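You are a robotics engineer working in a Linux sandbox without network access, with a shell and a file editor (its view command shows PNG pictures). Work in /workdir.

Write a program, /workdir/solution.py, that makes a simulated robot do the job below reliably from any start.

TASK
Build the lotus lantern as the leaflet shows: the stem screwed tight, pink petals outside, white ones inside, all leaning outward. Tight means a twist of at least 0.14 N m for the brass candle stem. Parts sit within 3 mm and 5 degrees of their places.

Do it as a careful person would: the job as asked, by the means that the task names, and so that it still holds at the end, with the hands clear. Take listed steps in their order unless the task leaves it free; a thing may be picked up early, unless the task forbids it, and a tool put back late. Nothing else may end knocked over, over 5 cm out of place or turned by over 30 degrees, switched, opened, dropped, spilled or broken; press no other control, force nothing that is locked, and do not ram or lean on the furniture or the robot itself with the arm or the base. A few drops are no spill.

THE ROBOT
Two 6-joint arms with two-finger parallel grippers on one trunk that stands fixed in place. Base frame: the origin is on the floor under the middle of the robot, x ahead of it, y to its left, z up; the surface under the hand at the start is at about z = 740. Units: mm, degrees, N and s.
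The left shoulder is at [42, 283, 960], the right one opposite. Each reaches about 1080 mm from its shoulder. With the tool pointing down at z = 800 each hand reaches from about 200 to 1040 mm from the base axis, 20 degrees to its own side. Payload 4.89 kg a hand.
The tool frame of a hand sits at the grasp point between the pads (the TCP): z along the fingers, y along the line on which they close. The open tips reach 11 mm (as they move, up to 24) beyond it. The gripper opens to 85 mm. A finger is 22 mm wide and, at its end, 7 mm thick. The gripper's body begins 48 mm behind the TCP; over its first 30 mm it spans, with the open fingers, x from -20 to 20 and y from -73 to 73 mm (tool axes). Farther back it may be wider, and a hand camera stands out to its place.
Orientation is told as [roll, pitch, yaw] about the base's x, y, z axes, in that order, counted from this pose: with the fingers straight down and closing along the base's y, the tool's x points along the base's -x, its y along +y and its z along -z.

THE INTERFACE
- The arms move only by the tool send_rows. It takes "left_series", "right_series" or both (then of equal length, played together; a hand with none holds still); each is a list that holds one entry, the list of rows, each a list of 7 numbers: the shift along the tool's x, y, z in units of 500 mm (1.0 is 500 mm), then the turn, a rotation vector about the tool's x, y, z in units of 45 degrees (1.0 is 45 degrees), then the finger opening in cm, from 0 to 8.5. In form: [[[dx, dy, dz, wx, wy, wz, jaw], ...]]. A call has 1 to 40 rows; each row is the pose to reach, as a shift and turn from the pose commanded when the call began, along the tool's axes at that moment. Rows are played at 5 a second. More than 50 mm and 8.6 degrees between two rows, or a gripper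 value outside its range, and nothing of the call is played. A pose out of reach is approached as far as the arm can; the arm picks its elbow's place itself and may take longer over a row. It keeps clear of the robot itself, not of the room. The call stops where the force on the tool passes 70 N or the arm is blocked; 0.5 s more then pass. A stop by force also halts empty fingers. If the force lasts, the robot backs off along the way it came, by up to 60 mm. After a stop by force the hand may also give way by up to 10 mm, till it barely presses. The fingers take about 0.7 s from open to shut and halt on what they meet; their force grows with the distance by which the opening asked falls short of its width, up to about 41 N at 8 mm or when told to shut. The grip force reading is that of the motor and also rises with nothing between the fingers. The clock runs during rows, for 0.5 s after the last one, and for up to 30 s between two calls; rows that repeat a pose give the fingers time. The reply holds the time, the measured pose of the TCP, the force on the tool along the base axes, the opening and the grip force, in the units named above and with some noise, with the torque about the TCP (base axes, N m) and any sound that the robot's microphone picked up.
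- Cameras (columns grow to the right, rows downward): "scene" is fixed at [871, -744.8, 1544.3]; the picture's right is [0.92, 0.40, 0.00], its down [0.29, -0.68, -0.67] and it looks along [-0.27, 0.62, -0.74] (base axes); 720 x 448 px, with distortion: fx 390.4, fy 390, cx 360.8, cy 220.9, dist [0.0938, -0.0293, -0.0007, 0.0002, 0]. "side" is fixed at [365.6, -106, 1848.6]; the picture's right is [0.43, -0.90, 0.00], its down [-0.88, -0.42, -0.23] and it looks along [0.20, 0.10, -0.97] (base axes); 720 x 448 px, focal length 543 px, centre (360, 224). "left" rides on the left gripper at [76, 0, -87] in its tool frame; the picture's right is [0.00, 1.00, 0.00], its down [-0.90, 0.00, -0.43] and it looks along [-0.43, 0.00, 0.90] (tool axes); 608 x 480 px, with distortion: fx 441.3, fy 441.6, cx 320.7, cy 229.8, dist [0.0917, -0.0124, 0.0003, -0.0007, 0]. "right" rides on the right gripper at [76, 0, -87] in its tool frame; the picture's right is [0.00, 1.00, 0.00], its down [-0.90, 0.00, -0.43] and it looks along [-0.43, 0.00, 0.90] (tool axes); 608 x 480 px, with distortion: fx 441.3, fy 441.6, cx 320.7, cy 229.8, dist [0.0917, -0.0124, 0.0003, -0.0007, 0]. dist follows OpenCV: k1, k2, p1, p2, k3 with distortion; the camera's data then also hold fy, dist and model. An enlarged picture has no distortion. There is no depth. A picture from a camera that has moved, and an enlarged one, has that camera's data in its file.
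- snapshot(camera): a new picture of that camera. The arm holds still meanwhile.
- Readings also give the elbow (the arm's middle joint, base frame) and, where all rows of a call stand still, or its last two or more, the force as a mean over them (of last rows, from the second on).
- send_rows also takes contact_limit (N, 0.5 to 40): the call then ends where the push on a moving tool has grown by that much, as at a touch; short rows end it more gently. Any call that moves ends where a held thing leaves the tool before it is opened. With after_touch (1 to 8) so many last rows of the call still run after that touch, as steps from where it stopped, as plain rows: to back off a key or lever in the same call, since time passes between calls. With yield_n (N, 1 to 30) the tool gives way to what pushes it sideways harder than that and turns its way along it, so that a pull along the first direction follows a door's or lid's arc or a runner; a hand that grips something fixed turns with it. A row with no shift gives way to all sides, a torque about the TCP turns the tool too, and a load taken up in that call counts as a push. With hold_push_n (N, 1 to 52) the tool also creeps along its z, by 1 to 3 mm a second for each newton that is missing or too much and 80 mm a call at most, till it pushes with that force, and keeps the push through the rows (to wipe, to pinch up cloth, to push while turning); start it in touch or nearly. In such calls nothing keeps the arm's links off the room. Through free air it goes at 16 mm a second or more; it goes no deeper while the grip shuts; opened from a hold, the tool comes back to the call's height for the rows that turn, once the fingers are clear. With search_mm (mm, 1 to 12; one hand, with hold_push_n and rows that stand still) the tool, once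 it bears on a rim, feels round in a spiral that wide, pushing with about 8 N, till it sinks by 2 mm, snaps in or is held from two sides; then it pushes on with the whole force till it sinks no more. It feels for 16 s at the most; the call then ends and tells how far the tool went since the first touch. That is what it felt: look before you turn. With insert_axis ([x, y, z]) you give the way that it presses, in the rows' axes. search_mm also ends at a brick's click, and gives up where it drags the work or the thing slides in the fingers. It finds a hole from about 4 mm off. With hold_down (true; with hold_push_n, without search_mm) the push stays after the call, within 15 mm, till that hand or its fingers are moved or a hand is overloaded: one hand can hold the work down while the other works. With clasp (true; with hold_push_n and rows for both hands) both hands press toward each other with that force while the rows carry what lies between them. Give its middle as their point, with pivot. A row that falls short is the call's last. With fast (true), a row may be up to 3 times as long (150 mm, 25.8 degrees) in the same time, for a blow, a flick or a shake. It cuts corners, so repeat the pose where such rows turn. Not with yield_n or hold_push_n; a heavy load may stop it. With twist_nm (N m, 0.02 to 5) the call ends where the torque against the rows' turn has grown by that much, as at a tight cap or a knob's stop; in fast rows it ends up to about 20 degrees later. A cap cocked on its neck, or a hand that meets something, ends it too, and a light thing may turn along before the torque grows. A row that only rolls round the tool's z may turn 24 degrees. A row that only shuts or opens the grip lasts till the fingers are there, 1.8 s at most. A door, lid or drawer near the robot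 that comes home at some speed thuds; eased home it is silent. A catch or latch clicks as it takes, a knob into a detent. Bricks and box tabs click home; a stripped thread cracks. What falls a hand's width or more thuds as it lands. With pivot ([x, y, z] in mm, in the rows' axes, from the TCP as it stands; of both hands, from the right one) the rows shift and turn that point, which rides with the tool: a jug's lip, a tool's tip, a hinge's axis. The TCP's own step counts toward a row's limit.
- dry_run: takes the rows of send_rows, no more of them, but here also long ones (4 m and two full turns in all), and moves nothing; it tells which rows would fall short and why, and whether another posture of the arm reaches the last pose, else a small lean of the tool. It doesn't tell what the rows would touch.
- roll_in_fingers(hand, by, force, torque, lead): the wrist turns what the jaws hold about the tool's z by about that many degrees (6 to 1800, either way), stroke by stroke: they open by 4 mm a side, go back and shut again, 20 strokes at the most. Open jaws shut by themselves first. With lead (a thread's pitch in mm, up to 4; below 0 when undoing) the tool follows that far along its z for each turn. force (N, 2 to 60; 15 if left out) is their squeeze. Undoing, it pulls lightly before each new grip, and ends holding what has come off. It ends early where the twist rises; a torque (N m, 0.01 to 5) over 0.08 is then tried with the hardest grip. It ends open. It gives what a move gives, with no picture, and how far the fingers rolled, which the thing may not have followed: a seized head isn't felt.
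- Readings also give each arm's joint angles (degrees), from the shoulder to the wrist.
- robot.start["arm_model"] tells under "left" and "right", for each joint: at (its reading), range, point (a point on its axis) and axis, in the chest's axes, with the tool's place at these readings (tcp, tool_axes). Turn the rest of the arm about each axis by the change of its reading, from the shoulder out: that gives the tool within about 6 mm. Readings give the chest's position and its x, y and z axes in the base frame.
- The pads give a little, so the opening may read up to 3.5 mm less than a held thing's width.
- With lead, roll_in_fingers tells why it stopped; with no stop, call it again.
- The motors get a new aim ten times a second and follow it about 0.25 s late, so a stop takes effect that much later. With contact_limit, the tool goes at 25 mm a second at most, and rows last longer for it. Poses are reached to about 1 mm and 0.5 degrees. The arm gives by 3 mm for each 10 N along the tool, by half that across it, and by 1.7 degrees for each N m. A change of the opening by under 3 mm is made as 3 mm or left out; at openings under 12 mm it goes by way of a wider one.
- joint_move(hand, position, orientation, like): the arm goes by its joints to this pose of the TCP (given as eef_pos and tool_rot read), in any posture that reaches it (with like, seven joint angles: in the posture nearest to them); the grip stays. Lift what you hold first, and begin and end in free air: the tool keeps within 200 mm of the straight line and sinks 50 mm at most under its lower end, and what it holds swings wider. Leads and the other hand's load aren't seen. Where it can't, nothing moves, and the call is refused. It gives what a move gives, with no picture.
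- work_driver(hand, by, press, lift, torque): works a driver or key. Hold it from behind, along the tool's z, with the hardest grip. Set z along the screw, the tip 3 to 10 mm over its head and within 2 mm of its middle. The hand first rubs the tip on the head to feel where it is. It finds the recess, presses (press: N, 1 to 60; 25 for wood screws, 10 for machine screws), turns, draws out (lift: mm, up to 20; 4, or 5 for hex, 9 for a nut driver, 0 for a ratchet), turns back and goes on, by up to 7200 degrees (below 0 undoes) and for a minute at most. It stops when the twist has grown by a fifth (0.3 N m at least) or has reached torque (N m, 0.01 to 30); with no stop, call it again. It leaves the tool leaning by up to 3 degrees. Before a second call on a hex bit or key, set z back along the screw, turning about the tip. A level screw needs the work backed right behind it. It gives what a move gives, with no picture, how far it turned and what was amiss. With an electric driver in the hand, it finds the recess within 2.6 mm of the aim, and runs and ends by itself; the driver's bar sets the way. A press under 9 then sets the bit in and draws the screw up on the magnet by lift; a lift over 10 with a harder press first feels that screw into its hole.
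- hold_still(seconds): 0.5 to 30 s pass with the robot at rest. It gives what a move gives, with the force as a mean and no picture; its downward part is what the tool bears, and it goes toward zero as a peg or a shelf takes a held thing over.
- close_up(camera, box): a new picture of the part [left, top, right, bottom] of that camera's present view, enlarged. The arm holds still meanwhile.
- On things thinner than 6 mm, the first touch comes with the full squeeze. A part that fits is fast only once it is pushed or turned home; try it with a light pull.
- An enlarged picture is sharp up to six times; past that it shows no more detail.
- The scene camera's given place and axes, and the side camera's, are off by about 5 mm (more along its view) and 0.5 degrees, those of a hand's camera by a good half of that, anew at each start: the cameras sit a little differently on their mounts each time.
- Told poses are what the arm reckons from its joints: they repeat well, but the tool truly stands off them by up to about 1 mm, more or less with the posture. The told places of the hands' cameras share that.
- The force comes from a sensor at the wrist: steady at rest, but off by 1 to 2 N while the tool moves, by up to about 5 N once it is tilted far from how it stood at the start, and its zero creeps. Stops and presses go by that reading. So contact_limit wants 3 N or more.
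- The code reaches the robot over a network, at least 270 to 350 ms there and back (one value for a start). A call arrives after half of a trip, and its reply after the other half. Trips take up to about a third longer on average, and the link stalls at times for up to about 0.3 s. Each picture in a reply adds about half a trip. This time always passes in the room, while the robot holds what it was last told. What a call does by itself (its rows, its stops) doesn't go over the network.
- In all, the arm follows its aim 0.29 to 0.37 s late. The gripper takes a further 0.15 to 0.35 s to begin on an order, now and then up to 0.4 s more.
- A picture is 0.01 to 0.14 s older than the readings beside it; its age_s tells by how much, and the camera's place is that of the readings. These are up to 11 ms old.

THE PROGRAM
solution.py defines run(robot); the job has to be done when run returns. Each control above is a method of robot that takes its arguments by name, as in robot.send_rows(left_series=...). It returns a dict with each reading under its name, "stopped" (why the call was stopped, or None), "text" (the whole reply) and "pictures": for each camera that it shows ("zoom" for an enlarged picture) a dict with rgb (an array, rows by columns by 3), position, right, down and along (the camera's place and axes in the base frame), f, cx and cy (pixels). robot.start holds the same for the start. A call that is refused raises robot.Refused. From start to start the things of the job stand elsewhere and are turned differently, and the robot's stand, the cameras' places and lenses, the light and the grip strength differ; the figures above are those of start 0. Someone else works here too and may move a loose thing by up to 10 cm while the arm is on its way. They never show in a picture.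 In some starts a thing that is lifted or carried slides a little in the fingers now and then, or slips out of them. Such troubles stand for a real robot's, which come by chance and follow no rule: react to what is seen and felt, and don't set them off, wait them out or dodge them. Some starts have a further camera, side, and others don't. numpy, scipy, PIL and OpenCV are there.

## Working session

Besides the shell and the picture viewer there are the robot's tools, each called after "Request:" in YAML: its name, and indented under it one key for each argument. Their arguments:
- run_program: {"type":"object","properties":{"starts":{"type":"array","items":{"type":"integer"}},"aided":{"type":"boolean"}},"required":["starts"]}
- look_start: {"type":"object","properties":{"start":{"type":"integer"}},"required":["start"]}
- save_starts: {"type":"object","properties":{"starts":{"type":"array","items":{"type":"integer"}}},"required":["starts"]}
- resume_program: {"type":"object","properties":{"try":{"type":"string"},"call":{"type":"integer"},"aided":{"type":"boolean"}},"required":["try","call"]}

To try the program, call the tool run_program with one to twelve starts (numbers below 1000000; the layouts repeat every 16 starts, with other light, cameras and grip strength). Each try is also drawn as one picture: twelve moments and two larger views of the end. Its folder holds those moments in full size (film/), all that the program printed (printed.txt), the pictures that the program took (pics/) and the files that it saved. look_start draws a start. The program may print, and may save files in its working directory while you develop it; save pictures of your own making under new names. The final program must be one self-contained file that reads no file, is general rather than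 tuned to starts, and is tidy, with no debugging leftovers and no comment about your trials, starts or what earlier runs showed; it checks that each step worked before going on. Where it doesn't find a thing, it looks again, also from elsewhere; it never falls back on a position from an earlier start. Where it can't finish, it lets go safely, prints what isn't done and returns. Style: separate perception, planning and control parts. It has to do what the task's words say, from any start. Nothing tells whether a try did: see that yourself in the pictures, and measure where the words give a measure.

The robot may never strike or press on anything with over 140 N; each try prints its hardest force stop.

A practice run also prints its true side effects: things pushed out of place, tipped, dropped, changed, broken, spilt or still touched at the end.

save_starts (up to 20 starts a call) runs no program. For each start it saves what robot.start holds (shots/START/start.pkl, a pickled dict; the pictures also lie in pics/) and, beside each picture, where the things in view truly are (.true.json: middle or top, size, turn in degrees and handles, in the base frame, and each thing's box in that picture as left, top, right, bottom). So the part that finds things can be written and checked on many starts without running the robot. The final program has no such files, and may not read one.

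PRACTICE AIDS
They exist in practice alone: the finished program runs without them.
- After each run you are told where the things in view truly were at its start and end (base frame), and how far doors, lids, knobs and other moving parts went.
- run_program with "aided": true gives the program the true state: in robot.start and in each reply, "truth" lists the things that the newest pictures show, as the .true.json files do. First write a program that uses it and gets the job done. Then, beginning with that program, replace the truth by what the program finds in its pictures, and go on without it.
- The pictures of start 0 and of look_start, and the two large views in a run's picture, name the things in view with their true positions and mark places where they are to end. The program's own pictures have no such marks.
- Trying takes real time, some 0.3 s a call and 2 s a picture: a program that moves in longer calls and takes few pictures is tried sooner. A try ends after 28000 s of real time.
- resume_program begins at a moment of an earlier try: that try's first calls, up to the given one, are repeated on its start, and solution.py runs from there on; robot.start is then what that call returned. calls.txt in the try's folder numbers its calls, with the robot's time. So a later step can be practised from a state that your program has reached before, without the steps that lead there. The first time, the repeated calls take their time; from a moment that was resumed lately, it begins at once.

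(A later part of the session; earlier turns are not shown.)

Request:
run_program:
  starts: [87,74,75,76,77,78]

```text
start 87: the program ran to its end; ended at 1345 s after 614 calls; force stops 0; side effects: none; picture: runs/020_start87/film.png
truly, at the start (base frame, mm): lantern base middle [547.0, 35.0, 756.0], turned -90.0 degrees; amber glass liner middle [415.0, 103.0, 748.0], turned 93.0 degrees; tall tealight middle [354.0, 37.0, 750.0], turned -100.0 degrees; pink petal middle [527.0, 457.0, 742.0], turned 79.0 degrees; pink petal middle [365.0, 317.0, 742.0], turned -43.0 degrees; pink petal middle [506.0, 192.0, 752.0], turned -44.0 degrees; pink petal middle [674.0, 434.0, 742.0], turned -19.0 degrees; pink petal middle [649.0, 295.0, 742.0], turned 157.0 degrees; pink petal middle [627.0, 193.0, 742.0], turned -179.0 degrees; white petal middle [537.0, -420.0, 746.0], turned -122.0 degrees; white petal middle [316.0, -133.0, 746.0], turned 176.0 degrees; white petal middle [364.0, -155.0, 746.0], turned -102.0 degrees; white petal middle [363.0, -298.0, 746.0], turned 153.0 degrees; white petal middle [338.0, -233.0, 746.0], turned 113.0 degrees; white petal middle [632.0, -128.0, 746.0], turned -1.0 degrees; brass candle stem middle [392.0, -58.0, 758.0], turned -6.0 degrees
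truly, at the end (base frame, mm): lantern base middle [546.0, 35.0, 756.0], turned -93.0 degrees; amber glass liner middle [546.0, 34.0, 802.0], turned 93.0 degrees; tall tealight middle [547.0, 35.0, 810.0], turned -100.0 degrees; pink petal middle [455.0, -11.0, 787.0], turned 117.0 degrees; pink petal middle [541.0, -67.0, 787.0], turned 177.0 degrees; pink petal middle [552.0, 137.0, 787.0], turned -3.0 degrees; pink petal middle [638.0, 81.0, 787.0], turned -63.0 degrees; pink petal middle [461.0, 90.0, 787.0], turned 57.0 degrees; pink petal middle [632.0, -21.0, 787.0], turned -123.0 degrees; white petal middle [603.0, 32.0, 798.0], turned -93.0 degrees; white petal middle [490.0, 38.0, 798.0], turned 87.0 degrees; white petal middle [577.0, 83.0, 798.0], turned -33.0 degrees; white petal middle [572.0, -16.0, 798.0], turned -153.0 degrees; white petal middle [516.0, -13.0, 798.0], turned 147.0 degrees; white petal middle [521.0, 86.0, 798.0], turned 27.0 degrees; brass candle stem middle [546.0, 35.0, 782.0], turned -7.0 degrees
 500 Setback: the petal doesn't go into its slot.
1196 Setback: the fingers shut to 0 mm on the white petal.
1197 Setback: stopped in row 3 (right hand): the held thing left the tool; the commanded pose is now the measured one.
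1345 The lantern is built.

start 74: the program ran to its end; ended at 1137 s after 495 calls; force stops 0; side effects: none; picture: runs/020_start74/film.png
truly, at the start (base frame, mm): lantern base middle [701.0, -135.0, 756.0], turned 91.0 degrees; amber glass liner middle [469.0, 131.0, 748.0], turned 60.0 degrees; tall tealight middle [558.0, -22.0, 750.0], turned 72.0 degrees; pink petal middle [592.0, 306.0, 752.0], turned -161.0 degrees; pink petal middle [469.0, 328.0, 742.0], turned -92.0 degrees; pink petal middle [579.0, 127.0, 752.0], turned -21.0 degrees; pink petal middle [701.0, 333.0, 753.0], turned -174.0 degrees; pink petal middle [771.0, 231.0, 752.0], turned 180.0 degrees; pink petal middle [723.0, 64.0, 742.0], turned 58.0 degrees; white petal middle [468.0, -310.0, 746.0], turned 1.0 degrees; white petal middle [772.0, -516.0, 746.0], turned -53.0 degrees; white petal middle [486.0, -388.0, 752.0], turned 100.0 degrees; white petal middle [775.0, -320.0, 746.0], turned -60.0 degrees; white petal middle [597.0, -555.0, 746.0], turned 16.0 degrees; white petal middle [552.0, -149.0, 746.0], turned 133.0 degrees; brass candle stem middle [433.0, -108.0, 758.0], turned -142.0 degrees
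truly, at the end (base frame, mm): lantern base middle [701.0, -135.0, 756.0], turned 91.0 degrees; amber glass liner middle [701.0, -136.0, 802.0], turned 60.0 degrees; tall tealight middle [701.0, -135.0, 810.0], turned 71.0 degrees; pink petal middle [791.0, -184.0, 787.0], turned -119.0 degrees; pink petal middle [614.0, -188.0, 787.0], turned 121.0 degrees; pink petal middle [703.0, -237.0, 787.0], turned -179.0 degrees; pink petal middle [699.0, -33.0, 787.0], turned 1.0 degrees; pink petal middle [788.0, -82.0, 787.0], turned -59.0 degrees; pink petal middle [611.0, -86.0, 787.0], turned 61.0 degrees; white petal middle [731.0, -184.0, 798.0], turned -149.0 degrees; white petal middle [671.0, -87.0, 798.0], turned 31.0 degrees; white petal middle [674.0, -185.0, 798.0], turned 151.0 degrees; white petal middle [728.0, -85.0, 798.0], turned -29.0 degrees; white petal middle [644.0, -137.0, 798.0], turned 91.0 degrees; white petal middle [758.0, -134.0, 798.0], turned -89.0 degrees; brass candle stem middle [701.0, -135.0, 782.0], turned -156.0 degrees
  66 Setback: the stem left the right hand.
 948 Setback: the white petal left the right hand.
1137 The lantern is built.

start 75: the program ran to its end; ended at 953 s after 407 calls; force stops 0; side effects: none; picture: runs/020_start75/film.png
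truly, at the start (base frame, mm): lantern base middle [641.0, 31.0, 756.0], turned -21.0 degrees; amber glass liner middle [479.0, 183.0, 748.0], turned -139.0 degrees; tall tealight middle [438.0, 15.0, 750.0], turned 46.0 degrees; pink petal middle [599.0, 388.0, 752.0], turned 163.0 degrees; pink petal middle [391.0, 235.0, 742.0], turned -151.0 degrees; pink petal middle [597.0, 195.0, 781.0], turned -96.0 degrees; pink petal middle [798.0, 343.0, 742.0], turned -119.0 degrees; pink petal middle [447.0, 341.0, 742.0], turned 20.0 degrees; pink petal middle [727.0, 218.0, 752.0], turned 28.0 degrees; white petal middle [498.0, -148.0, 746.0], turned 139.0 degrees; white petal middle [494.0, -437.0, 746.0], turned 96.0 degrees; white petal middle [393.0, -178.0, 746.0], turned 12.0 degrees; white petal middle [418.0, -313.0, 746.0], turned 96.0 degrees; white petal middle [602.0, -450.0, 746.0], turned 87.0 degrees; white petal middle [605.0, -364.0, 792.0], turned -90.0 degrees; brass candle stem middle [397.0, -67.0, 758.0], turned 67.0 degrees
truly, at the end (base frame, mm): lantern base middle [640.0, 31.0, 756.0], turned -36.0 degrees; amber glass liner middle [641.0, 31.0, 802.0], turned -140.0 degrees; tall tealight middle [640.0, 30.0, 810.0], turned 46.0 degrees; pink petal middle [652.0, 133.0, 787.0], turned -6.0 degrees; pink petal middle [547.0, -10.0, 787.0], turned 114.0 degrees; pink petal middle [558.0, 92.0, 787.0], turned 54.0 degrees; pink petal middle [723.0, -29.0, 787.0], turned -126.0 degrees; pink petal middle [630.0, -70.0, 787.0], turned 174.0 degrees; pink petal middle [734.0, 73.0, 787.0], turned -66.0 degrees; white petal middle [618.0, 84.0, 798.0], turned 24.0 degrees; white petal middle [674.0, 77.0, 798.0], turned -36.0 degrees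; white petal middle [584.0, 37.0, 798.0], turned 84.0 degrees; white petal middle [607.0, -15.0, 798.0], turned 144.0 degrees; white petal middle [697.0, 25.0, 798.0], turned -96.0 degrees; white petal middle [664.0, -21.0, 798.0], turned -156.0 degrees; brass candle stem middle [640.0, 31.0, 782.0], turned 56.0 degrees
 953 The lantern is built.

start 76: the program ran to its end; ended at 963 s after 408 calls; force stops 0; side effects: none; picture: runs/020_start76/film.png
truly, at the start (base frame, mm): lantern base middle [644.0, -10.0, 756.0], turned -6.0 degrees; amber glass liner middle [477.0, -27.0, 748.0], turned -78.0 degrees; tall tealight middle [508.0, 60.0, 750.0], turned 160.0 degrees; pink petal middle [436.0, 376.0, 742.0], turned 93.0 degrees; pink petal middle [400.0, 197.0, 742.0], turned -133.0 degrees; pink petal middle [739.0, 249.0, 742.0], turned -86.0 degrees; pink petal middle [632.0, 370.0, 742.0], turned -51.0 degrees; pink petal middle [629.0, 275.0, 752.0], turned 97.0 degrees; pink petal middle [644.0, 140.0, 752.0], turned 95.0 degrees; white petal middle [517.0, -463.0, 753.0], turned 168.0 degrees; white petal middle [428.0, -370.0, 746.0], turned -1.0 degrees; white petal middle [375.0, -377.0, 746.0], turned 0.0 degrees; white petal middle [777.0, -308.0, 746.0], turned 93.0 degrees; white petal middle [493.0, -120.0, 746.0], turned -161.0 degrees; white petal middle [590.0, -167.0, 746.0], turned 113.0 degrees; brass candle stem middle [413.0, -187.0, 758.0], turned 31.0 degrees
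truly, at the end (base frame, mm): lantern base middle [643.0, -9.0, 756.0], turned -19.0 degrees; amber glass liner middle [643.0, -10.0, 802.0], turned -78.0 degrees; tall tealight middle [643.0, -9.0, 810.0], turned 160.0 degrees; pink petal middle [662.0, -110.0, 787.0], turned -169.0 degrees; pink petal middle [566.0, -76.0, 787.0], turned 131.0 degrees; pink petal middle [740.0, -43.0, 787.0], turned -109.0 degrees; pink petal middle [721.0, 57.0, 787.0], turned -49.0 degrees; pink petal middle [547.0, 24.0, 787.0], turned 71.0 degrees; pink petal middle [625.0, 91.0, 787.0], turned 11.0 degrees; white petal middle [663.0, 44.0, 798.0], turned -19.0 degrees; white petal middle [588.0, -20.0, 798.0], turned 101.0 degrees; white petal middle [681.0, -52.0, 798.0], turned -139.0 degrees; white petal middle [699.0, 1.0, 798.0], turned -79.0 degrees; white petal middle [607.0, 34.0, 798.0], turned 41.0 degrees; white petal middle [625.0, -63.0, 798.0], turned 161.0 degrees; brass candle stem middle [643.0, -9.0, 782.0], turned -36.0 degrees
 963 The lantern is built.

start 77: the program ran to its end; ended at 1444 s after 649 calls; force stops 0; side effects: none; picture: runs/020_start77/film.png
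truly, at the start (base frame, mm): lantern base middle [561.0, -10.0, 756.0], turned -163.0 degrees; amber glass liner middle [311.0, 128.0, 748.0], turned -40.0 degrees; tall tealight middle [302.0, -142.0, 750.0], turned 42.0 degrees; pink petal middle [678.0, 337.0, 742.0], turned 47.0 degrees; pink petal middle [421.0, 270.0, 781.0], turned -90.0 degrees; pink petal middle [290.0, 218.0, 742.0], turned -150.0 degrees; pink petal middle [313.0, 314.0, 742.0], turned 157.0 degrees; pink petal middle [570.0, 322.0, 752.0], turned 73.0 degrees; pink petal middle [554.0, 188.0, 752.0], turned 123.0 degrees; white petal middle [415.0, 85.0, 746.0], turned -165.0 degrees; white petal middle [335.0, -298.0, 752.0], turned 72.0 degrees; white petal middle [311.0, -208.0, 746.0], turned 120.0 degrees; white petal middle [324.0, -5.0, 746.0], turned 160.0 degrees; white petal middle [505.0, -290.0, 792.0], turned -90.0 degrees; white petal middle [469.0, -480.0, 746.0], turned -138.0 degrees; brass candle stem middle [396.0, -8.0, 758.0], turned 28.0 degrees
truly, at the end (base frame, mm): lantern base middle [560.0, -10.0, 756.0], turned -164.0 degrees; amber glass liner middle [560.0, -10.0, 802.0], turned -40.0 degrees; tall tealight middle [560.0, -10.0, 810.0], turned 60.0 degrees; pink petal middle [659.0, 18.0, 787.0], turned -74.0 degrees; pink petal middle [487.0, 61.0, 787.0], turned 46.0 degrees; pink petal middle [462.0, -38.0, 787.0], turned 106.0 degrees; pink petal middle [535.0, -109.0, 787.0], turned 166.0 degrees; pink petal middle [634.0, -81.0, 787.0], turned -134.0 degrees; pink petal middle [586.0, 89.0, 787.0], turned -14.0 degrees; white petal middle [545.0, 45.0, 798.0], turned 16.0 degrees; white petal middle [505.0, 4.0, 798.0], turned 76.0 degrees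; white petal middle [521.0, -51.0, 798.0], turned 136.0 degrees; white petal middle [600.0, 31.0, 798.0], turned -44.0 degrees; white petal middle [571.0, -284.0, 752.0], turned -51.0 degrees; white petal middle [575.0, -65.0, 798.0], turned -164.0 degrees; brass candle stem middle [560.0, -10.0, 782.0], turned 30.0 degrees
  60 Setback: the fingers met something on their way to the stem.
 268 Setback: the tealight left the right hand.
 350 Setback: the white petal left the left hand.
 394 Setback: the white petal left the left hand.
 757 Setback: the white petal left the right hand.
 801 Setback: the white petal left the left hand.
1100 Setback: the white petal isn't where it was.
1229 Setback: the fingers shut to 0 mm on the white petal.
1267 Setback: the white petal isn't where it was.
1313 Setback: the white petal isn't where it was.
1400 Setback: the white petal isn't where it was.
1437 Setback: the white petal isn't where it was.
1444 Not done: white petal

start 78: the program ran to its end; ended at 407 s after 166 calls; force stops 0; side effects: none; picture: runs/020_start78/film.png
truly, at the start (base frame, mm): lantern base middle [597.0, -15.0, 756.0], turned -90.0 degrees; amber glass liner middle [459.0, 70.0, 748.0], turned -59.0 degrees; tall tealight middle [544.0, 117.0, 750.0], turned 41.0 degrees; pink petal middle [521.0, 356.0, 781.0], turned -90.0 degrees; pink petal middle [409.0, 402.0, 742.0], turned 47.0 degrees; pink petal middle [392.0, 197.0, 742.0], turned 59.0 degrees; pink petal middle [635.0, 416.0, 742.0], turned -111.0 degrees; pink petal middle [683.0, 248.0, 752.0], turned 128.0 degrees; pink petal middle [683.0, 140.0, 742.0], turned 105.0 degrees; white petal middle [386.0, -360.0, 746.0], turned 116.0 degrees; white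 petal middle [703.0, -141.0, 746.0], turned 171.0 degrees; white petal middle [433.0, -495.0, 746.0], turned -103.0 degrees; white petal middle [402.0, -251.0, 746.0], turned 143.0 degrees; white petal middle [409.0, -155.0, 746.0], turned -155.0 degrees; white petal middle [777.0, -293.0, 746.0], turned 150.0 degrees; brass candle stem middle [412.0, -81.0, 758.0], turned 99.0 degrees
truly, at the end (base frame, mm): lantern base middle [597.0, -15.0, 756.0], turned -91.0 degrees; amber glass liner middle [596.0, -16.0, 802.0], turned -59.0 degrees; tall tealight middle [530.0, 101.0, 759.0], turned 119.0 degrees; pink petal middle [521.0, 356.0, 781.0], turned -90.0 degrees; pink petal middle [409.0, 402.0, 742.0], turned 47.0 degrees; pink petal middle [392.0, 197.0, 742.0], turned 59.0 degrees; pink petal middle [635.0, 416.0, 742.0], turned -111.0 degrees; pink petal middle [683.0, 248.0, 752.0], turned 128.0 degrees; pink petal middle [683.0, 140.0, 742.0], turned 105.0 degrees; white petal middle [386.0, -360.0, 746.0], turned 116.0 degrees; white petal middle [703.0, -141.0, 746.0], turned 171.0 degrees; white petal middle [433.0, -495.0, 746.0], turned -103.0 degrees; white petal middle [402.0, -251.0, 746.0], turned 143.0 degrees; white petal middle [409.0, -155.0, 746.0], turned -155.0 degrees; white petal middle [777.0, -293.0, 746.0], turned 150.0 degrees; brass candle stem middle [597.0, -15.0, 782.0], turned 99.0 degrees
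 217 Setback: the tealight left the left hand.
 264 Setback: no tealight is to be had.
 312 Setback: no tealight is to be had.
 361 Setback: no tealight is to be had.
 406 Setback: no tealight is to be had.
 406 Not done: tealight, pink petal, white petal
```

```bash
cd /workdir; ls; ls runs | tail -20; wc -l src/*; cat dev/build.sh; cat dev/trace.py
```

```text
__pycache__
dev
pics
runs
shots
solution.py
src
start0
v
015_start46
015_start47
016_start48
016_start49
017_start64
017_start65
018_start66
018_start67
018_start68
018_start69
019_start70
019_start71
019_start72
019_start73
020_start74
020_start75
020_start76
020_start77
020_start78
020_start87
   139 src/00_head.py
   128 src/10_robot.py
   263 src/20_parts.py
   100 src/25_scene.py
   206 src/30_vision.py
   377 src/35_find.py
   175 src/37_check.py
   189 src/40_room.py
   497 src/45_jobs.py
   179 src/50_body.py
   463 src/60_build.py
  2716 total
#!/bin/bash
# usage: dev/build.sh [extra files] -> solution.py
cd /workdir
python3 - "$@" <<'P'
import glob,sys
parts=[open(f).read().strip('\n') for f in sorted(glob.glob('src/*.py'))+sys.argv[1:]]
open('solution.py','w').write('\n\n\n'.join(parts)+'\n')
P
python3 -m py_compile solution.py && wc -l solution.py
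import pickle, time
np.set_printoptions(precision=1, suppress=True, linewidth=200)
import builtins
def print(*a):
    line = ' '.join(map(str, a))
    with open('log.txt', 'a') as f: f.write(line + '\n')
    if line[:3] in ('Set', 'Not', 'The'): builtins.print(_t(), line)
_B = []
def _t():
    return '%4.0f' % _B[0].body.reply['time_s']
def _rpy(p): return Rotation.from_matrix(p[:3, :3]).as_euler('xyz', degrees=True)
def _d(a, b):
    d = inverse(a) @ b
    return '%s %s' % (d[:3, 3], _rpy(d))
_KEEP = ('rgb', 'hand', 'tool', 'opening', 'pose', 'focal', 'centre', 'distortion', 'size')
_n = [0]
def _scene(sc):
    return None if sc is None else dict(base=sc.base, leaflet=sc.leaflet, racks=[(RACKS.index(s), p) for s, p in sc.racks], loose=[(p.kind, p.pose, p.support) for p in sc.loose], filled=list(sc.filled), ground=sc.ground)
def _wrap(cls, name, before=None, after=None):
    old = getattr(cls, name)
    def new(self, *a, **k):
        c = before(self, *a, **k) if before else None
        r = old(self, *a, **k)
        if after: after(self, r, c, *a, **k)
        return r
    setattr(cls, name, new)
def _wrapf(name, after):
    old = globals()[name]
    def new(*a, **k):
        r = old(*a, **k); after(r, *a, **k); return r
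    globals()[name] = new
def _look(self, v, c, hand, points=None):
    _n[0] += 1; v.n = _n[0]
    d = {k: v.__dict__[k] for k in _KEEP}
    arms = {h: (a.tool, a.width, a.mount, a.load and (a.load.kind, a.load.pose, a.load.width)) for h, a in self.arms.items()}
    pickle.dump((d, dict(scene=_scene(_B[0].scene), arms=arms, t=self.reply['time_s'])), open('v%03d.pkl' % _n[0], 'wb'))
_wrap(Body, 'look', after=_look)
_wrap(Builder, '__init__', after=lambda self, r, c, robot: _B.append(self))
def _job(self, job):
    p = job.pick; g = p.grip
    print(_t(), 'JOB', p.part.kind, p.part.middle.round(), '%.2f' % p.part.support, p.hand, g.style, g.angle, 'in' if g.camera_inside else 'out', 'c%.0f' % p.cost, '->', job.place, '' if job.nudge is None else 'NUDGE%s' % job.nudge,
          job.second_grip and (job.second_grip.angle, job.second_grip.camera_inside, job.meeting[:3, 3].round()), 'cpu %.0f' % time.process_time())
_wrap(Builder, 'do', before=_job)
_wrap(Scout, 'survey', after=lambda self, r, c: print(_t(), 'SURVEY v%d' % _n[0], 'base', self.scene.base[:2, 3], '%.1f' % azimuth(self.scene.base[:3, 0]), 'leaflet', self.scene.leaflet is not None, 'racks', len(self.scene.racks), ' '.join('%s%.2f' % (p.kind[0], p.support) for p in self.scene.loose)))
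_wrapf('refit_loose', lambda r, v, sc, p: print(_t(), '  loose v%d' % v.n, r and ('%.2f' % r.support, _d(pose_of(p.middle, p.pose[:3, :3]), pose_of(r.middle, r.pose[:3, :3])))))
_wrap(Builder, 'see_load', before=lambda self, hand, **k: Part(self.arms[hand].load.kind, self.arms[hand].held),
      after=lambda self, r, p, hand, **k: print(_t(), '  held v%d %.2f' % (_n[0], r.support), _d(pose_of(p.middle, p.pose[:3, :3]), pose_of(r.middle, r.pose[:3, :3]))))
_wrapf('refit_base', lambda r, vs, *a, **k: print(_t(), '  base v%d %.2f %.0f' % (_n[0], r.support, r.evidence), r.values[[0, 1, 5]]))
_wrapf('fit_rings', lambda r, vs, p, *a, **k: print(_t(), '  rings v%d %.2f' % (_n[0], r.support), _d(p.pose, r.pose)) if len(a) > 1 else None)
_wrapf('fit_seated', lambda r, vs, sc, place: print(_t(), '  seated v%d' % _n[0], place, '%.2f' % r.support, _d(sc.seat(place, 0), r.pose)))
_wrap(Body, 'grasp', after=lambda self, r, c, hand, load: print(_t(), '  grasp', hand, self.arms[hand].width, self.reply[hand + '_grip_force']))
_wrap(Body, 'roll', after=lambda self, r, c, hand, **k: print(_t(), '  roll', self.reply.get('fingers rolled'), self.reply['stopped'], self.arms[hand].tool[:3, 3], self.reply[hand + '_joint angles'][6]))
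_wrap(Builder, 'reach_for', after=lambda self, r, c, pick: print(_t(), '  reach', (inverse(pick.tool) @ self.arms[pick.hand].tool)[:3, 3], 'tips %.1f' % tip_height(self.scene, self.arms[pick.hand].tool, pick.grip.width)))
_M = [None]
def _into(self, hand, mouth, *a, **k): _M[0] = mouth
_wrap(Builder, 'feel_into', before=_into, after=lambda *a, **k: _M.__setitem__(0, None))
def _fw0(self, hand, *a, **k):
    arm = self.arms[hand]
    return (inverse(_M[0]) @ arm.held)[:3, 3] if _M[0] is not None and arm.load else arm.tool
def _fw(self, r, c, hand, goal, **k):
    arm = self.arms[hand]
    if c.shape == (3,): print(_t(), '  press', c, '->', (inverse(_M[0]) @ arm.held)[:3, 3], r, arm.force)
    elif r: print(_t(), '  touch', (inverse(goal) @ arm.tool)[:3, 3], arm.force)
_wrap(Body, 'feel_way', before=_fw0, after=_fw)
def _in(self, r, c, reply):
    s = reply.get('stopped'); extra = [l for l in reply['text'].split('\n') if 'sound' in l.lower() or 'heard' in l.lower()]
    if (s and 'as much as was asked' not in s) or extra: print(_t(), '  !!', s, extra)
_wrap(Body, 'take_in', after=_in)
_wrap(Builder, 'lay_down', after=lambda self, r, c, hand: print(_t(), '  laid', self.scene.loose[-1].middle))
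MOST_SETBACKS = 4
```

```bash
cd /workdir; cat src/60_build.py
```

```text
# ======================================================================================
# Control: getting about, and looking over the table
# ======================================================================================

STATIONS = (                            # the cameras' x, left y, right y, z and dip
    (680, 230, -330, 1280, 68), (540, 230, -330, 1280, 78), (400, 230, -330, 1280, 83))
FURTHER_STATIONS = (
    ((440, 140, -200, 1210, 76), (620, 140, -200, 1210, 66)),
    ((420, 320, -420, 1200, 84), (640, 320, -420, 1200, 72)))
CALIBRATION_LOOKS = ((0, 64.5, 280), (70, 80, 240), (-70, 55, 240))     # bearing, dip, distance


class Scout:
    """Keeps the scene up to date and leads the arms through it."""

    def __init__(self, robot):
        self.body = Body(robot)
        self.arms = self.body.arms
        self.scene, self.outdated = None, True
        self.further_stations = itertools.chain([()], itertools.cycle(FURTHER_STATIONS))

    def room_for(self, hand, other_at=None):
        other = self.arms[OTHER[hand]]
        tool = other.aim if other_at is None else other_at
        return Room(self.scene, figure=figure_of(other.kinematics, tool, other.gap, other.load))

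    def way_to(self, hand, goal, other_at=None):
        arm = self.arms[hand]
        return route(self.room_for(hand, other_at), arm.kinematics, arm.aim, goal, arm.gap,
                     arm.load)

    def travel(self, hand, goal, opening=None):
        """Lead a hand to a pose on a clear way; an idle other hand makes room if it has to."""
        other = OTHER[hand]
        if opening is not None:
            self.arms[hand].opening = opening
        for parking in [None] + parkings(other) * (self.arms[other].load is None):
            path = self.way_to(hand, goal, parking)
            if path:
                if parking is not None:
                    self.retire(other, parking)
                self.body.play({hand: path}, settle=1)
                return
        raise Setback(f"the {hand} hand has no clear way")

    def park(self, hand):
        if all(gap_between(self.arms[hand].aim, pose)[0] > 10 for pose in parkings(hand)):
            self.retire(hand, parkings(hand)[0])

    def retire(self, hand, parking):
        """Go to a parking place; where no way seems clear, straight up first."""
        arm = self.arms[hand]
        path = self.way_to(hand, parking) if self.scene else None
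        if path is None:
            above = raised(arm.aim, parking[2, 3] - 60)
            path = line(arm.aim, above) + (glide(arm.kinematics, above, parking)
                                           or line(above, parking))
        self.body.play({hand: path})

    def withdraw(self, hand):
        """Take a hand away from whatever it was at: a part straight up, bare fingers backward."""
        arm = self.arms[hand]
        if arm.load is None and arm.opening < arm.width - 2 and arm.width > 3:
            self.body.release(hand)
        if self.scene is None or self.room_for(hand).clearance(
                arm.kinematics, arm.aim, arm.gap, arm.load) >= TRAVEL_CLEARANCE:
            return
        goal = shifted(arm.aim, 60 * UP) if arm.load else backed(arm.aim, 60)
        if arm.can_follow([goal]):
            self.body.move(hand, goal, step=12)

    def look_over_table(self):
        """Pictures of the whole table; after the first time, from further places as well."""
        views = []
        for arm in self.arms.values():
            arm.opening = WIDE_OPEN
        for x, *ys, z, dip in STATIONS + next(self.further_stations):
            self.body.play({hand: line(self.arms[hand].aim, camera_tool([x, y, z], 0, dip, 0))
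                            for hand, y in zip(HANDS, ys)}, settle=2)
            views += [self.body.look(hand) for hand in HANDS]
        self.body.play({hand: line(self.arms[hand].aim, parkings(hand)[0]) for hand in HANDS})
        return views

    def calibrate_cameras(self, base):
        """Learn from close views of the bare base how the cameras sit; returns the base's pose."""
        views = []
        for hand in HANDS:
            for look in CALIBRATION_LOOKS:
                self.body.move(hand, camera_tool(base[:3, 3], *look), settle=2)
                views.append(self.body.look(hand, transform(base, circle(BASE_RADIUS + 3))))
            self.body.move(hand, parkings(hand)[0])
        result = calibrate(views, base)
        if result is None:
            raise Setback("the base's slots don't show from close by")
        for hand in HANDS:
            self.arms[hand].mount = result[0][hand]
        return result[1]

    def survey(self):
        """Find everything anew; only which places in the lantern are filled is kept."""
        views = self.look_over_table()
        base = track_base(views, self.scene) if self.scene else find_base(views)
        if base is None:
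            raise Setback("the base is not to be seen")
        if self.scene is None:
            base = self.calibrate_cameras(base)
            for view in views:
                view.pose = view.tool @ self.arms[view.hand].mount
        scene = Scene(base, find_leaflet(views, base), find_racks(views))
        if self.scene:
            scene.filled, scene.ground = self.scene.filled, self.scene.ground
            scene.leaflet = self.scene.leaflet if scene.leaflet is None else scene.leaflet
        find_parts(views, scene, self.scene.loose if self.scene else [])
        self.scene, self.outdated = scene, False


# ======================================================================================
# Control: building the lantern
# ======================================================================================

THREAD_PITCH = 1.25
TIGHTENING, TIGHT = 0.24, 0.17          # N m: what is asked of the wrist, and what has to be felt
MOST_STEPS, MOST_SETBACKS = 90, 10      # the setbacks count anew after each part that is set


class Builder(Scout):
    def __init__(self, robot):
        super().__init__(robot)
        self.refused = robot.Refused
        self.planner = Planner({hand: arm.kinematics for hand, arm in self.arms.items()})

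    # ---- taking, handing over and laying down

    def approach(self, pick):
        """Look at the part from close by and put the open fingers round it.

        Returns the pick as it now is, or None if the close look calls for another plan."""
        hand, scene = pick.hand, self.scene
        self.park(OTHER[hand])
        self.travel(hand, backed(pick.tool, LOOK_BACK), WIDE_OPEN)
        part = self.look_at(hand, pick.part)
        pick = self.planner.pick(scene, Room(scene), part, hand,
                                 pick.grip.following(pick.part, part))
        if pick:
            self.arms[hand].opening = pick.grip.opening
            self.body.line_up(hand, backed(pick.tool, 36), tolerance=1.0)
            self.reach_for(pick)
        return pick

    def take(self, pick):
        self.body.grasp(pick.hand, pick.load(self.arms[pick.hand].tool))
        self.scene.loose.remove(pick.part)
        self.lift(pick.hand)

    def look_at(self, hand, part):
        """Replace a loose part of the scene by what a close view shows of it."""
        view = self.body.look(hand, surroundings(part))
        found = refit_loose(view, self.scene, part)
        if found is None:
            raise Setback(f"the {NAMES[part.kind]} isn't where it was")
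        self.scene.loose[self.scene.loose.index(part)] = found
        return found

    def reach_for(self, pick):
        """Bring the open fingers round the part; where they need all the depth, feel the floor."""
        hand, grip = pick.hand, pick.grip
        arm = self.arms[hand]
        swing = finger_reach(grip.width) - finger_reach(grip.opening)
        shallow = tip_height(self.scene, pick.tool, grip.width) < TIP_HEIGHT + 1
        touched = self.body.feel_way(hand, backed(pick.tool, -(swing + 4.5) * shallow))
        if touched and (inverse(pick.tool) @ arm.tool)[2, 3] < -2.5:
            raise Setback(f"the fingers met something on their way to the {NAMES[grip.kind]}")
        if touched and swing > 0.6:
            self.body.move(hand, backed(arm.aim, swing))
        elif shallow and not touched:
            self.body.move(hand, pick.tool)

    def lift(self, hand):
        """Lift the load clear; a petal that stands in a slot comes out along its tab."""
        arm = self.arms[hand]
        upright = arm.load.kind in PETAL and arm.held[2, 2] > 0.97
        out = shifted(arm.aim, 20 * (arm.held[:3, 2] if upright else UP))
        self.body.play({hand: line(arm.aim, out, 7) + line(out, shifted(out, 35 * UP), 18)})

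    def hand_over(self, job):
        giver, taker = job.pick.hand, OTHER[job.pick.hand]
        giving, grip = self.arms[giver], job.second_grip
        self.travel(giver, giving.load.tool_for(job.meeting))
        self.travel(taker, backed(giving.held @ grip.pose, LOOK_BACK), WIDE_OPEN)
        part = self.see_load(giver, by=taker)
        self.arms[taker].opening = grip.opening
        self.body.line_up(taker, backed(part.pose @ grip.pose, 30), tolerance=1.0)
        if self.body.feel_way(taker, part.pose @ grip.pose, gentle=0):
            raise Setback("the hands touched at the handover")
        self.body.grasp(taker, grip.load)
        self.body.release(giver, play=16)
        self.body.move(giver, backed(giving.aim, LOOK_BACK), step=18)
        self.park(giver)

    def see_load(self, hand, by=None, view=None):
        """Measure in a picture how a hand holds its petal."""
        arm = self.arms[hand]
        part = Part(arm.load.kind, arm.held)
        part = fit_widely([view or self.body.look(by or hand, surroundings(part))], part)
        if part.support < 0.45:
            raise Setback(f"the {NAMES[part.kind]} doesn't sit in the {hand} hand as it should")
        arm.load = replace(arm.load, pose=inverse(arm.tool) @ part.pose)
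        return part

    def lay_down(self, hand):
        arm = self.arms[hand]
        pose = self.planner.resting_place(self.scene, hand, arm.load, arm.held[:3, 3])
        if pose is None:
            raise Setback(f"there is no room to lay the {NAMES[arm.load.kind]} down")
        tool = arm.load.tool_for(pose)
        self.travel(hand, shifted(tool, 60 * UP))
        self.body.move(hand, shifted(tool, 30 * UP), step=15)
        self.body.feel_way(hand, shifted(tool, -12 * UP), gentle=22)
        if arm.tool[2, 3] > tool[2, 3] + 15:
            self.scene.loose.append(Part(arm.load.kind, arm.held))
            raise Setback("the place to lay it down isn't free")
        self.scene.loose.append(Part(arm.load.kind, pose))
        self.planner.laid_aside.append(self.scene.loose[-1])
        self.body.move(hand, shifted(arm.aim, 1.5 * UP))
        self.body.release(hand, FINGER_PLAY)
        self.body.move(hand, backed(arm.aim, LOOK_BACK), step=18)

    def push(self, pick, nudge):
        """With the fingers at a petal, push it over the table."""
        arm = self.arms[pick.hand]
        self.outdated = True
        way = [nudged(arm.aim, pick.part, share * nudge)
               for share in span(0, 1, 2.5 / np.abs(nudge).max())[1:]]
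        self.body.play({pick.hand: way}, contact_limit=8)
        self.body.move(pick.hand, backed(arm.aim, LOOK_BACK), step=12)

    # ---- setting parts in

    def see_base(self, view, *parts, about=None):
        fit = refit_base([view], self.scene, *parts, about=about)
        if fit.support < 0.45:
            raise Setback("the base isn't where it was")
        self.scene.base = fit.pose

    def feel_into(self, hand, mouth, depth, search, tries):
        """Lower the load from the pose `mouth` until it goes in by `depth`, trying round about."""
        arm = self.arms[hand]
        for _ in range(tries):
            pose = mouth @ pose_of(search.next_offset())
            self.body.line_up(hand, arm.load.tool_for(shifted(pose, 3.5 * UP)), tolerance=0.3)
            self.body.feel_way(hand, shifted(arm.aim, -(depth + 9) * UP), gentle=depth + 9)
            reached = (inverse(mouth) @ arm.held)[:3, 3]
            if reached[2] < -depth:
                return True
            search.rule_out(reached)
            self.body.move(hand, shifted(arm.aim, (3.5 - reached[2]) * UP), step=6)
        return False

    def set_petal(self, hand, place):
        arm, scene = self.arms[hand], self.scene
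        self.travel(hand, arm.load.tool_for(shifted(scene.seat(place, lean=0), HOVER * UP)))
        self.see_load(hand)
        if self.planner.setting_cost(scene, self.room_for(hand), hand, arm.load, place) >= NO_WAY:
            raise Setback("the petal can't go in as it is held")
        self.body.move(hand, arm.load.tool_for(shifted(scene.seat(place, lean=0), 70 * UP)), 15)
        for _ in range(2):
            mouth = slot_pose(scene.base, *place)
            lookout, shows_slot = self.planner.lookout(scene, hand, arm.load, place)
            if self.body.feel_way(hand, lookout, gentle=0):
                raise Setback("the petal touched something over its slot")
            view = self.body.look(hand, np.r_[surroundings(Part(place[0], arm.held)),
                                              transform(mouth, circle(25))])
            petal = self.see_load(hand, view=view)
            if shows_slot:
                self.see_base(view, petal, about=mouth)
            if self.feel_into(hand, slot_pose(scene.base, *place), SLOT_DEPTH - 3.5,
                              HoleSearch(0.6, (0.6, 1.2)), tries=5):
                break
        else:
            raise Setback("the petal doesn't go into its slot")
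        self.body.move(hand, shifted(arm.aim, -2 * UP))
        self.body.release(hand)
        scene.filled.append(place)
        self.body.move(hand, backed(arm.aim, LOOK_BACK), step=14, settle=1)
        self.check_place(self.body.look(hand, surroundings(Part(place[0], scene.seat(place)))), place)

    def check_place(self, view, place):
        """See that a part stands in its place; if it doesn't seem to, look from other sides."""
        part = fit_seated([view], self.scene, place)
        if part.support < 0.4 or not is_seated(part, self.scene, place):
            self.review()
            if place not in self.scene.filled:
                raise Setback(f"the {NAMES[part.kind]} doesn't stand in its place")

    def set_round(self, hand):
        arm, scene = self.arms[hand], self.scene
        kind = arm.load.kind
        seat = self.planner.round_seat(scene, hand, arm.load)
        self.travel(hand, arm.load.tool_for(shifted(seat, 45 * UP)))
        view = self.body.look(hand)
        part = fit_rings([view], Part(kind, arm.held), (3, 0.3, 3, 0.5, 2), arm.tool[:3, :3])
        if part.support > SURE and np.any(np.array(gap_between(part.pose, arm.held)) > [2.5, 3]):
            arm.load = replace(arm.load, pose=inverse(arm.tool) @ part.pose)
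        self.see_base(view, part)
        rim, depth = ROUND[kind].entry
        mouth = pose_of(scene.seat((kind, 0))[:3, 3] + rim * UP, seat[:3, :3])
        if not self.feel_into(hand, mouth, depth, HoleSearch(1.0, (0.9, 0.9)), tries=10):
            raise Setback(f"the {kind} doesn't go in")
        self.body.release(hand, FINGER_PLAY)
        self.finish_round(hand, kind)

    def finish_round(self, hand, kind):
        """With the open fingers round a part in its place: screw it, leave it and check it."""
        scene = self.scene
        if kind == "stem":
            self.screw_stem(hand)
        scene.filled.append((kind, 0))
        self.body.move(hand, backed(self.arms[hand].aim, LOOK_BACK), step=18, settle=1)
        view = self.body.look(hand, transform(scene.base, circle(BASE_RADIUS - 8)))
        self.see_base(view)
        self.check_place(view, (kind, 0))

    def screw_stem(self, hand):
        """Turn the stem down until it is tight; if it won't get tight, take it off again."""
        arm = self.arms[hand]
        grip = Grip("stem", "rim", azimuth(-arm.aim[:3, 0]))
        upright = shifted(self.scene.seat(("stem", 0)) @ grip.pose, 3 * UP)
        self.body.line_up(hand, upright, tolerance=0.4)
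        for _ in range(3):
            stopped = self.body.roll(hand, by=1800, torque=TIGHTENING, lead=THREAD_PITCH)
            upright = shifted(upright, (arm.tool - upright)[2, 3] * UP)
            self.body.play({hand: glide(arm.kinematics, arm.aim, upright) or [upright]})
            if stopped and self.holds_twist(hand, grip.load):
                return
        if any(self.body.roll(hand, by=-1800, lead=-THREAD_PITCH) for _ in range(3)):
            self.body.grasp(hand, grip.load)
        raise Setback("the stem doesn't get tight")

    def holds_twist(self, hand, load):
        """Whether the stem stands a twist that counts as tight without turning on."""
        arm = self.arms[hand]
        self.body.grasp(hand, load)
        rows = [arm.aim @ pose_of(rotation=turn_z(angle)) for angle in np.arange(1, 21) / 4]
        holds = self.body.play({hand: rows}, twist_nm=TIGHT)
        self.body.release(hand, FINGER_PLAY)
        return holds

    # ---- the whole job

    def do(self, job):
        hand = job.pick.hand
        try:
            pick = self.approach(job.pick)
            if pick is None:
                return
            if job.nudge is not None:
                return self.push(pick, job.nudge)
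            if is_on_stud(pick.part, self.scene):
                self.scene.loose.remove(pick.part)
                return self.finish_round(hand, "stem")
            self.take(pick)
            if job.second_grip:
                self.hand_over(job)
                hand = OTHER[hand]
        except Setback:
            self.planner.failed_picks.append(job.pick)
            raise
        try:
            if job.place is None:
                self.lay_down(hand)
            elif job.place[0] in PETAL:
                self.set_petal(hand, job.place)
            else:
                self.set_round(hand)
        except Setback:
            self.planner.failed_settings.append((hand, job.place))
            raise

    def free_hands(self):
        """Leave off safely: draw back, lay down what is held, and park."""
        for hand in sorted(HANDS, key=lambda hand: self.arms[hand].load is not None):
            self.withdraw(hand)
            if self.arms[hand].load:
                self.lay_down(hand)
            if self.scene:
                self.park(hand)

    def let_go(self):
        """Leave off for good.  What finds no better place is put down right under the hand."""
        for way_out in (self.free_hands, self.put_down):
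            try:
                return way_out()
            except (Setback, self.refused) as trouble:
                print(f"Setback: {trouble}.")

    def put_down(self):
        for hand, arm in self.arms.items():
            if arm.load:
                drop = arm.load.cloud(arm.aim)[:, 2].min() - TABLE_Z + 10
                self.body.feel_way(hand, shifted(arm.aim, -drop * UP))
                self.body.release(hand, FINGER_PLAY)
                self.body.move(hand, backed(arm.aim, LOOK_BACK), step=18)

    def review(self):
        """Look at the lantern from three sides to see which places are filled."""
        middle, views = self.scene.base[:3, 3] + 35 * UP, []
        hand = "left" if middle[1] > 0 else "right"
        self.park(OTHER[hand])
        for bearing in SIDE[hand] * np.array([-10, -75, 50]):
            self.travel(hand, camera_tool(middle, bearing, 52, 340), WIDE_OPEN)
            views.append(self.body.look(hand, middle + box_corners([-115, -115, -35],
                                                                   [115, 115, 45])))
        self.park(hand)
        review_places(views, self.scene)

    def lacking(self):
        """The kinds of parts that the lantern still lacks, in the leaflet's order."""
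        return [kind for kind in SHAPE if self.scene is None or self.scene.free_places(kind)]

    def step(self):
        """Do the next job.  Tells whether there is none left and the lantern looks right."""
        if not self.lacking():
            self.review()
            if self.lacking():
                raise Setback("the lantern doesn't look complete")
            return True
        kind = self.lacking()[0]
        job = self.planner.next_job(self.scene, kind)
        if job:
            self.do(job)
            return False
        if kind != "stem" and not any(part.kind == kind for part in self.scene.loose):
            self.review()
        raise Setback(f"no {NAMES[kind]} is to be had")

    def build(self):
        """Tells whether the lantern was built.  After a setback it looks at everything anew."""
        setbacks, most_filled = 0, 0
        for _ in range(MOST_STEPS):
            try:
                if self.outdated:
                    self.free_hands()
                    self.survey()
                if self.step():
                    return True
                if len(self.scene.filled) > most_filled:
                    setbacks, most_filled = 0, len(self.scene.filled)
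            except (Setback, self.refused) as trouble:
                print(f"Setback: {trouble}.")
                setbacks, self.outdated = setbacks + 1, True
                if setbacks > MOST_SETBACKS:
                    break
        return False


def run(robot):
    builder = Builder(robot)
    if builder.build():
        print("The lantern is built.")
        return
    builder.let_go()
    lacking = [NAMES[kind] for kind in builder.lacking()]
    print("Not done:", ", ".join(lacking) or "the last inspection")
```

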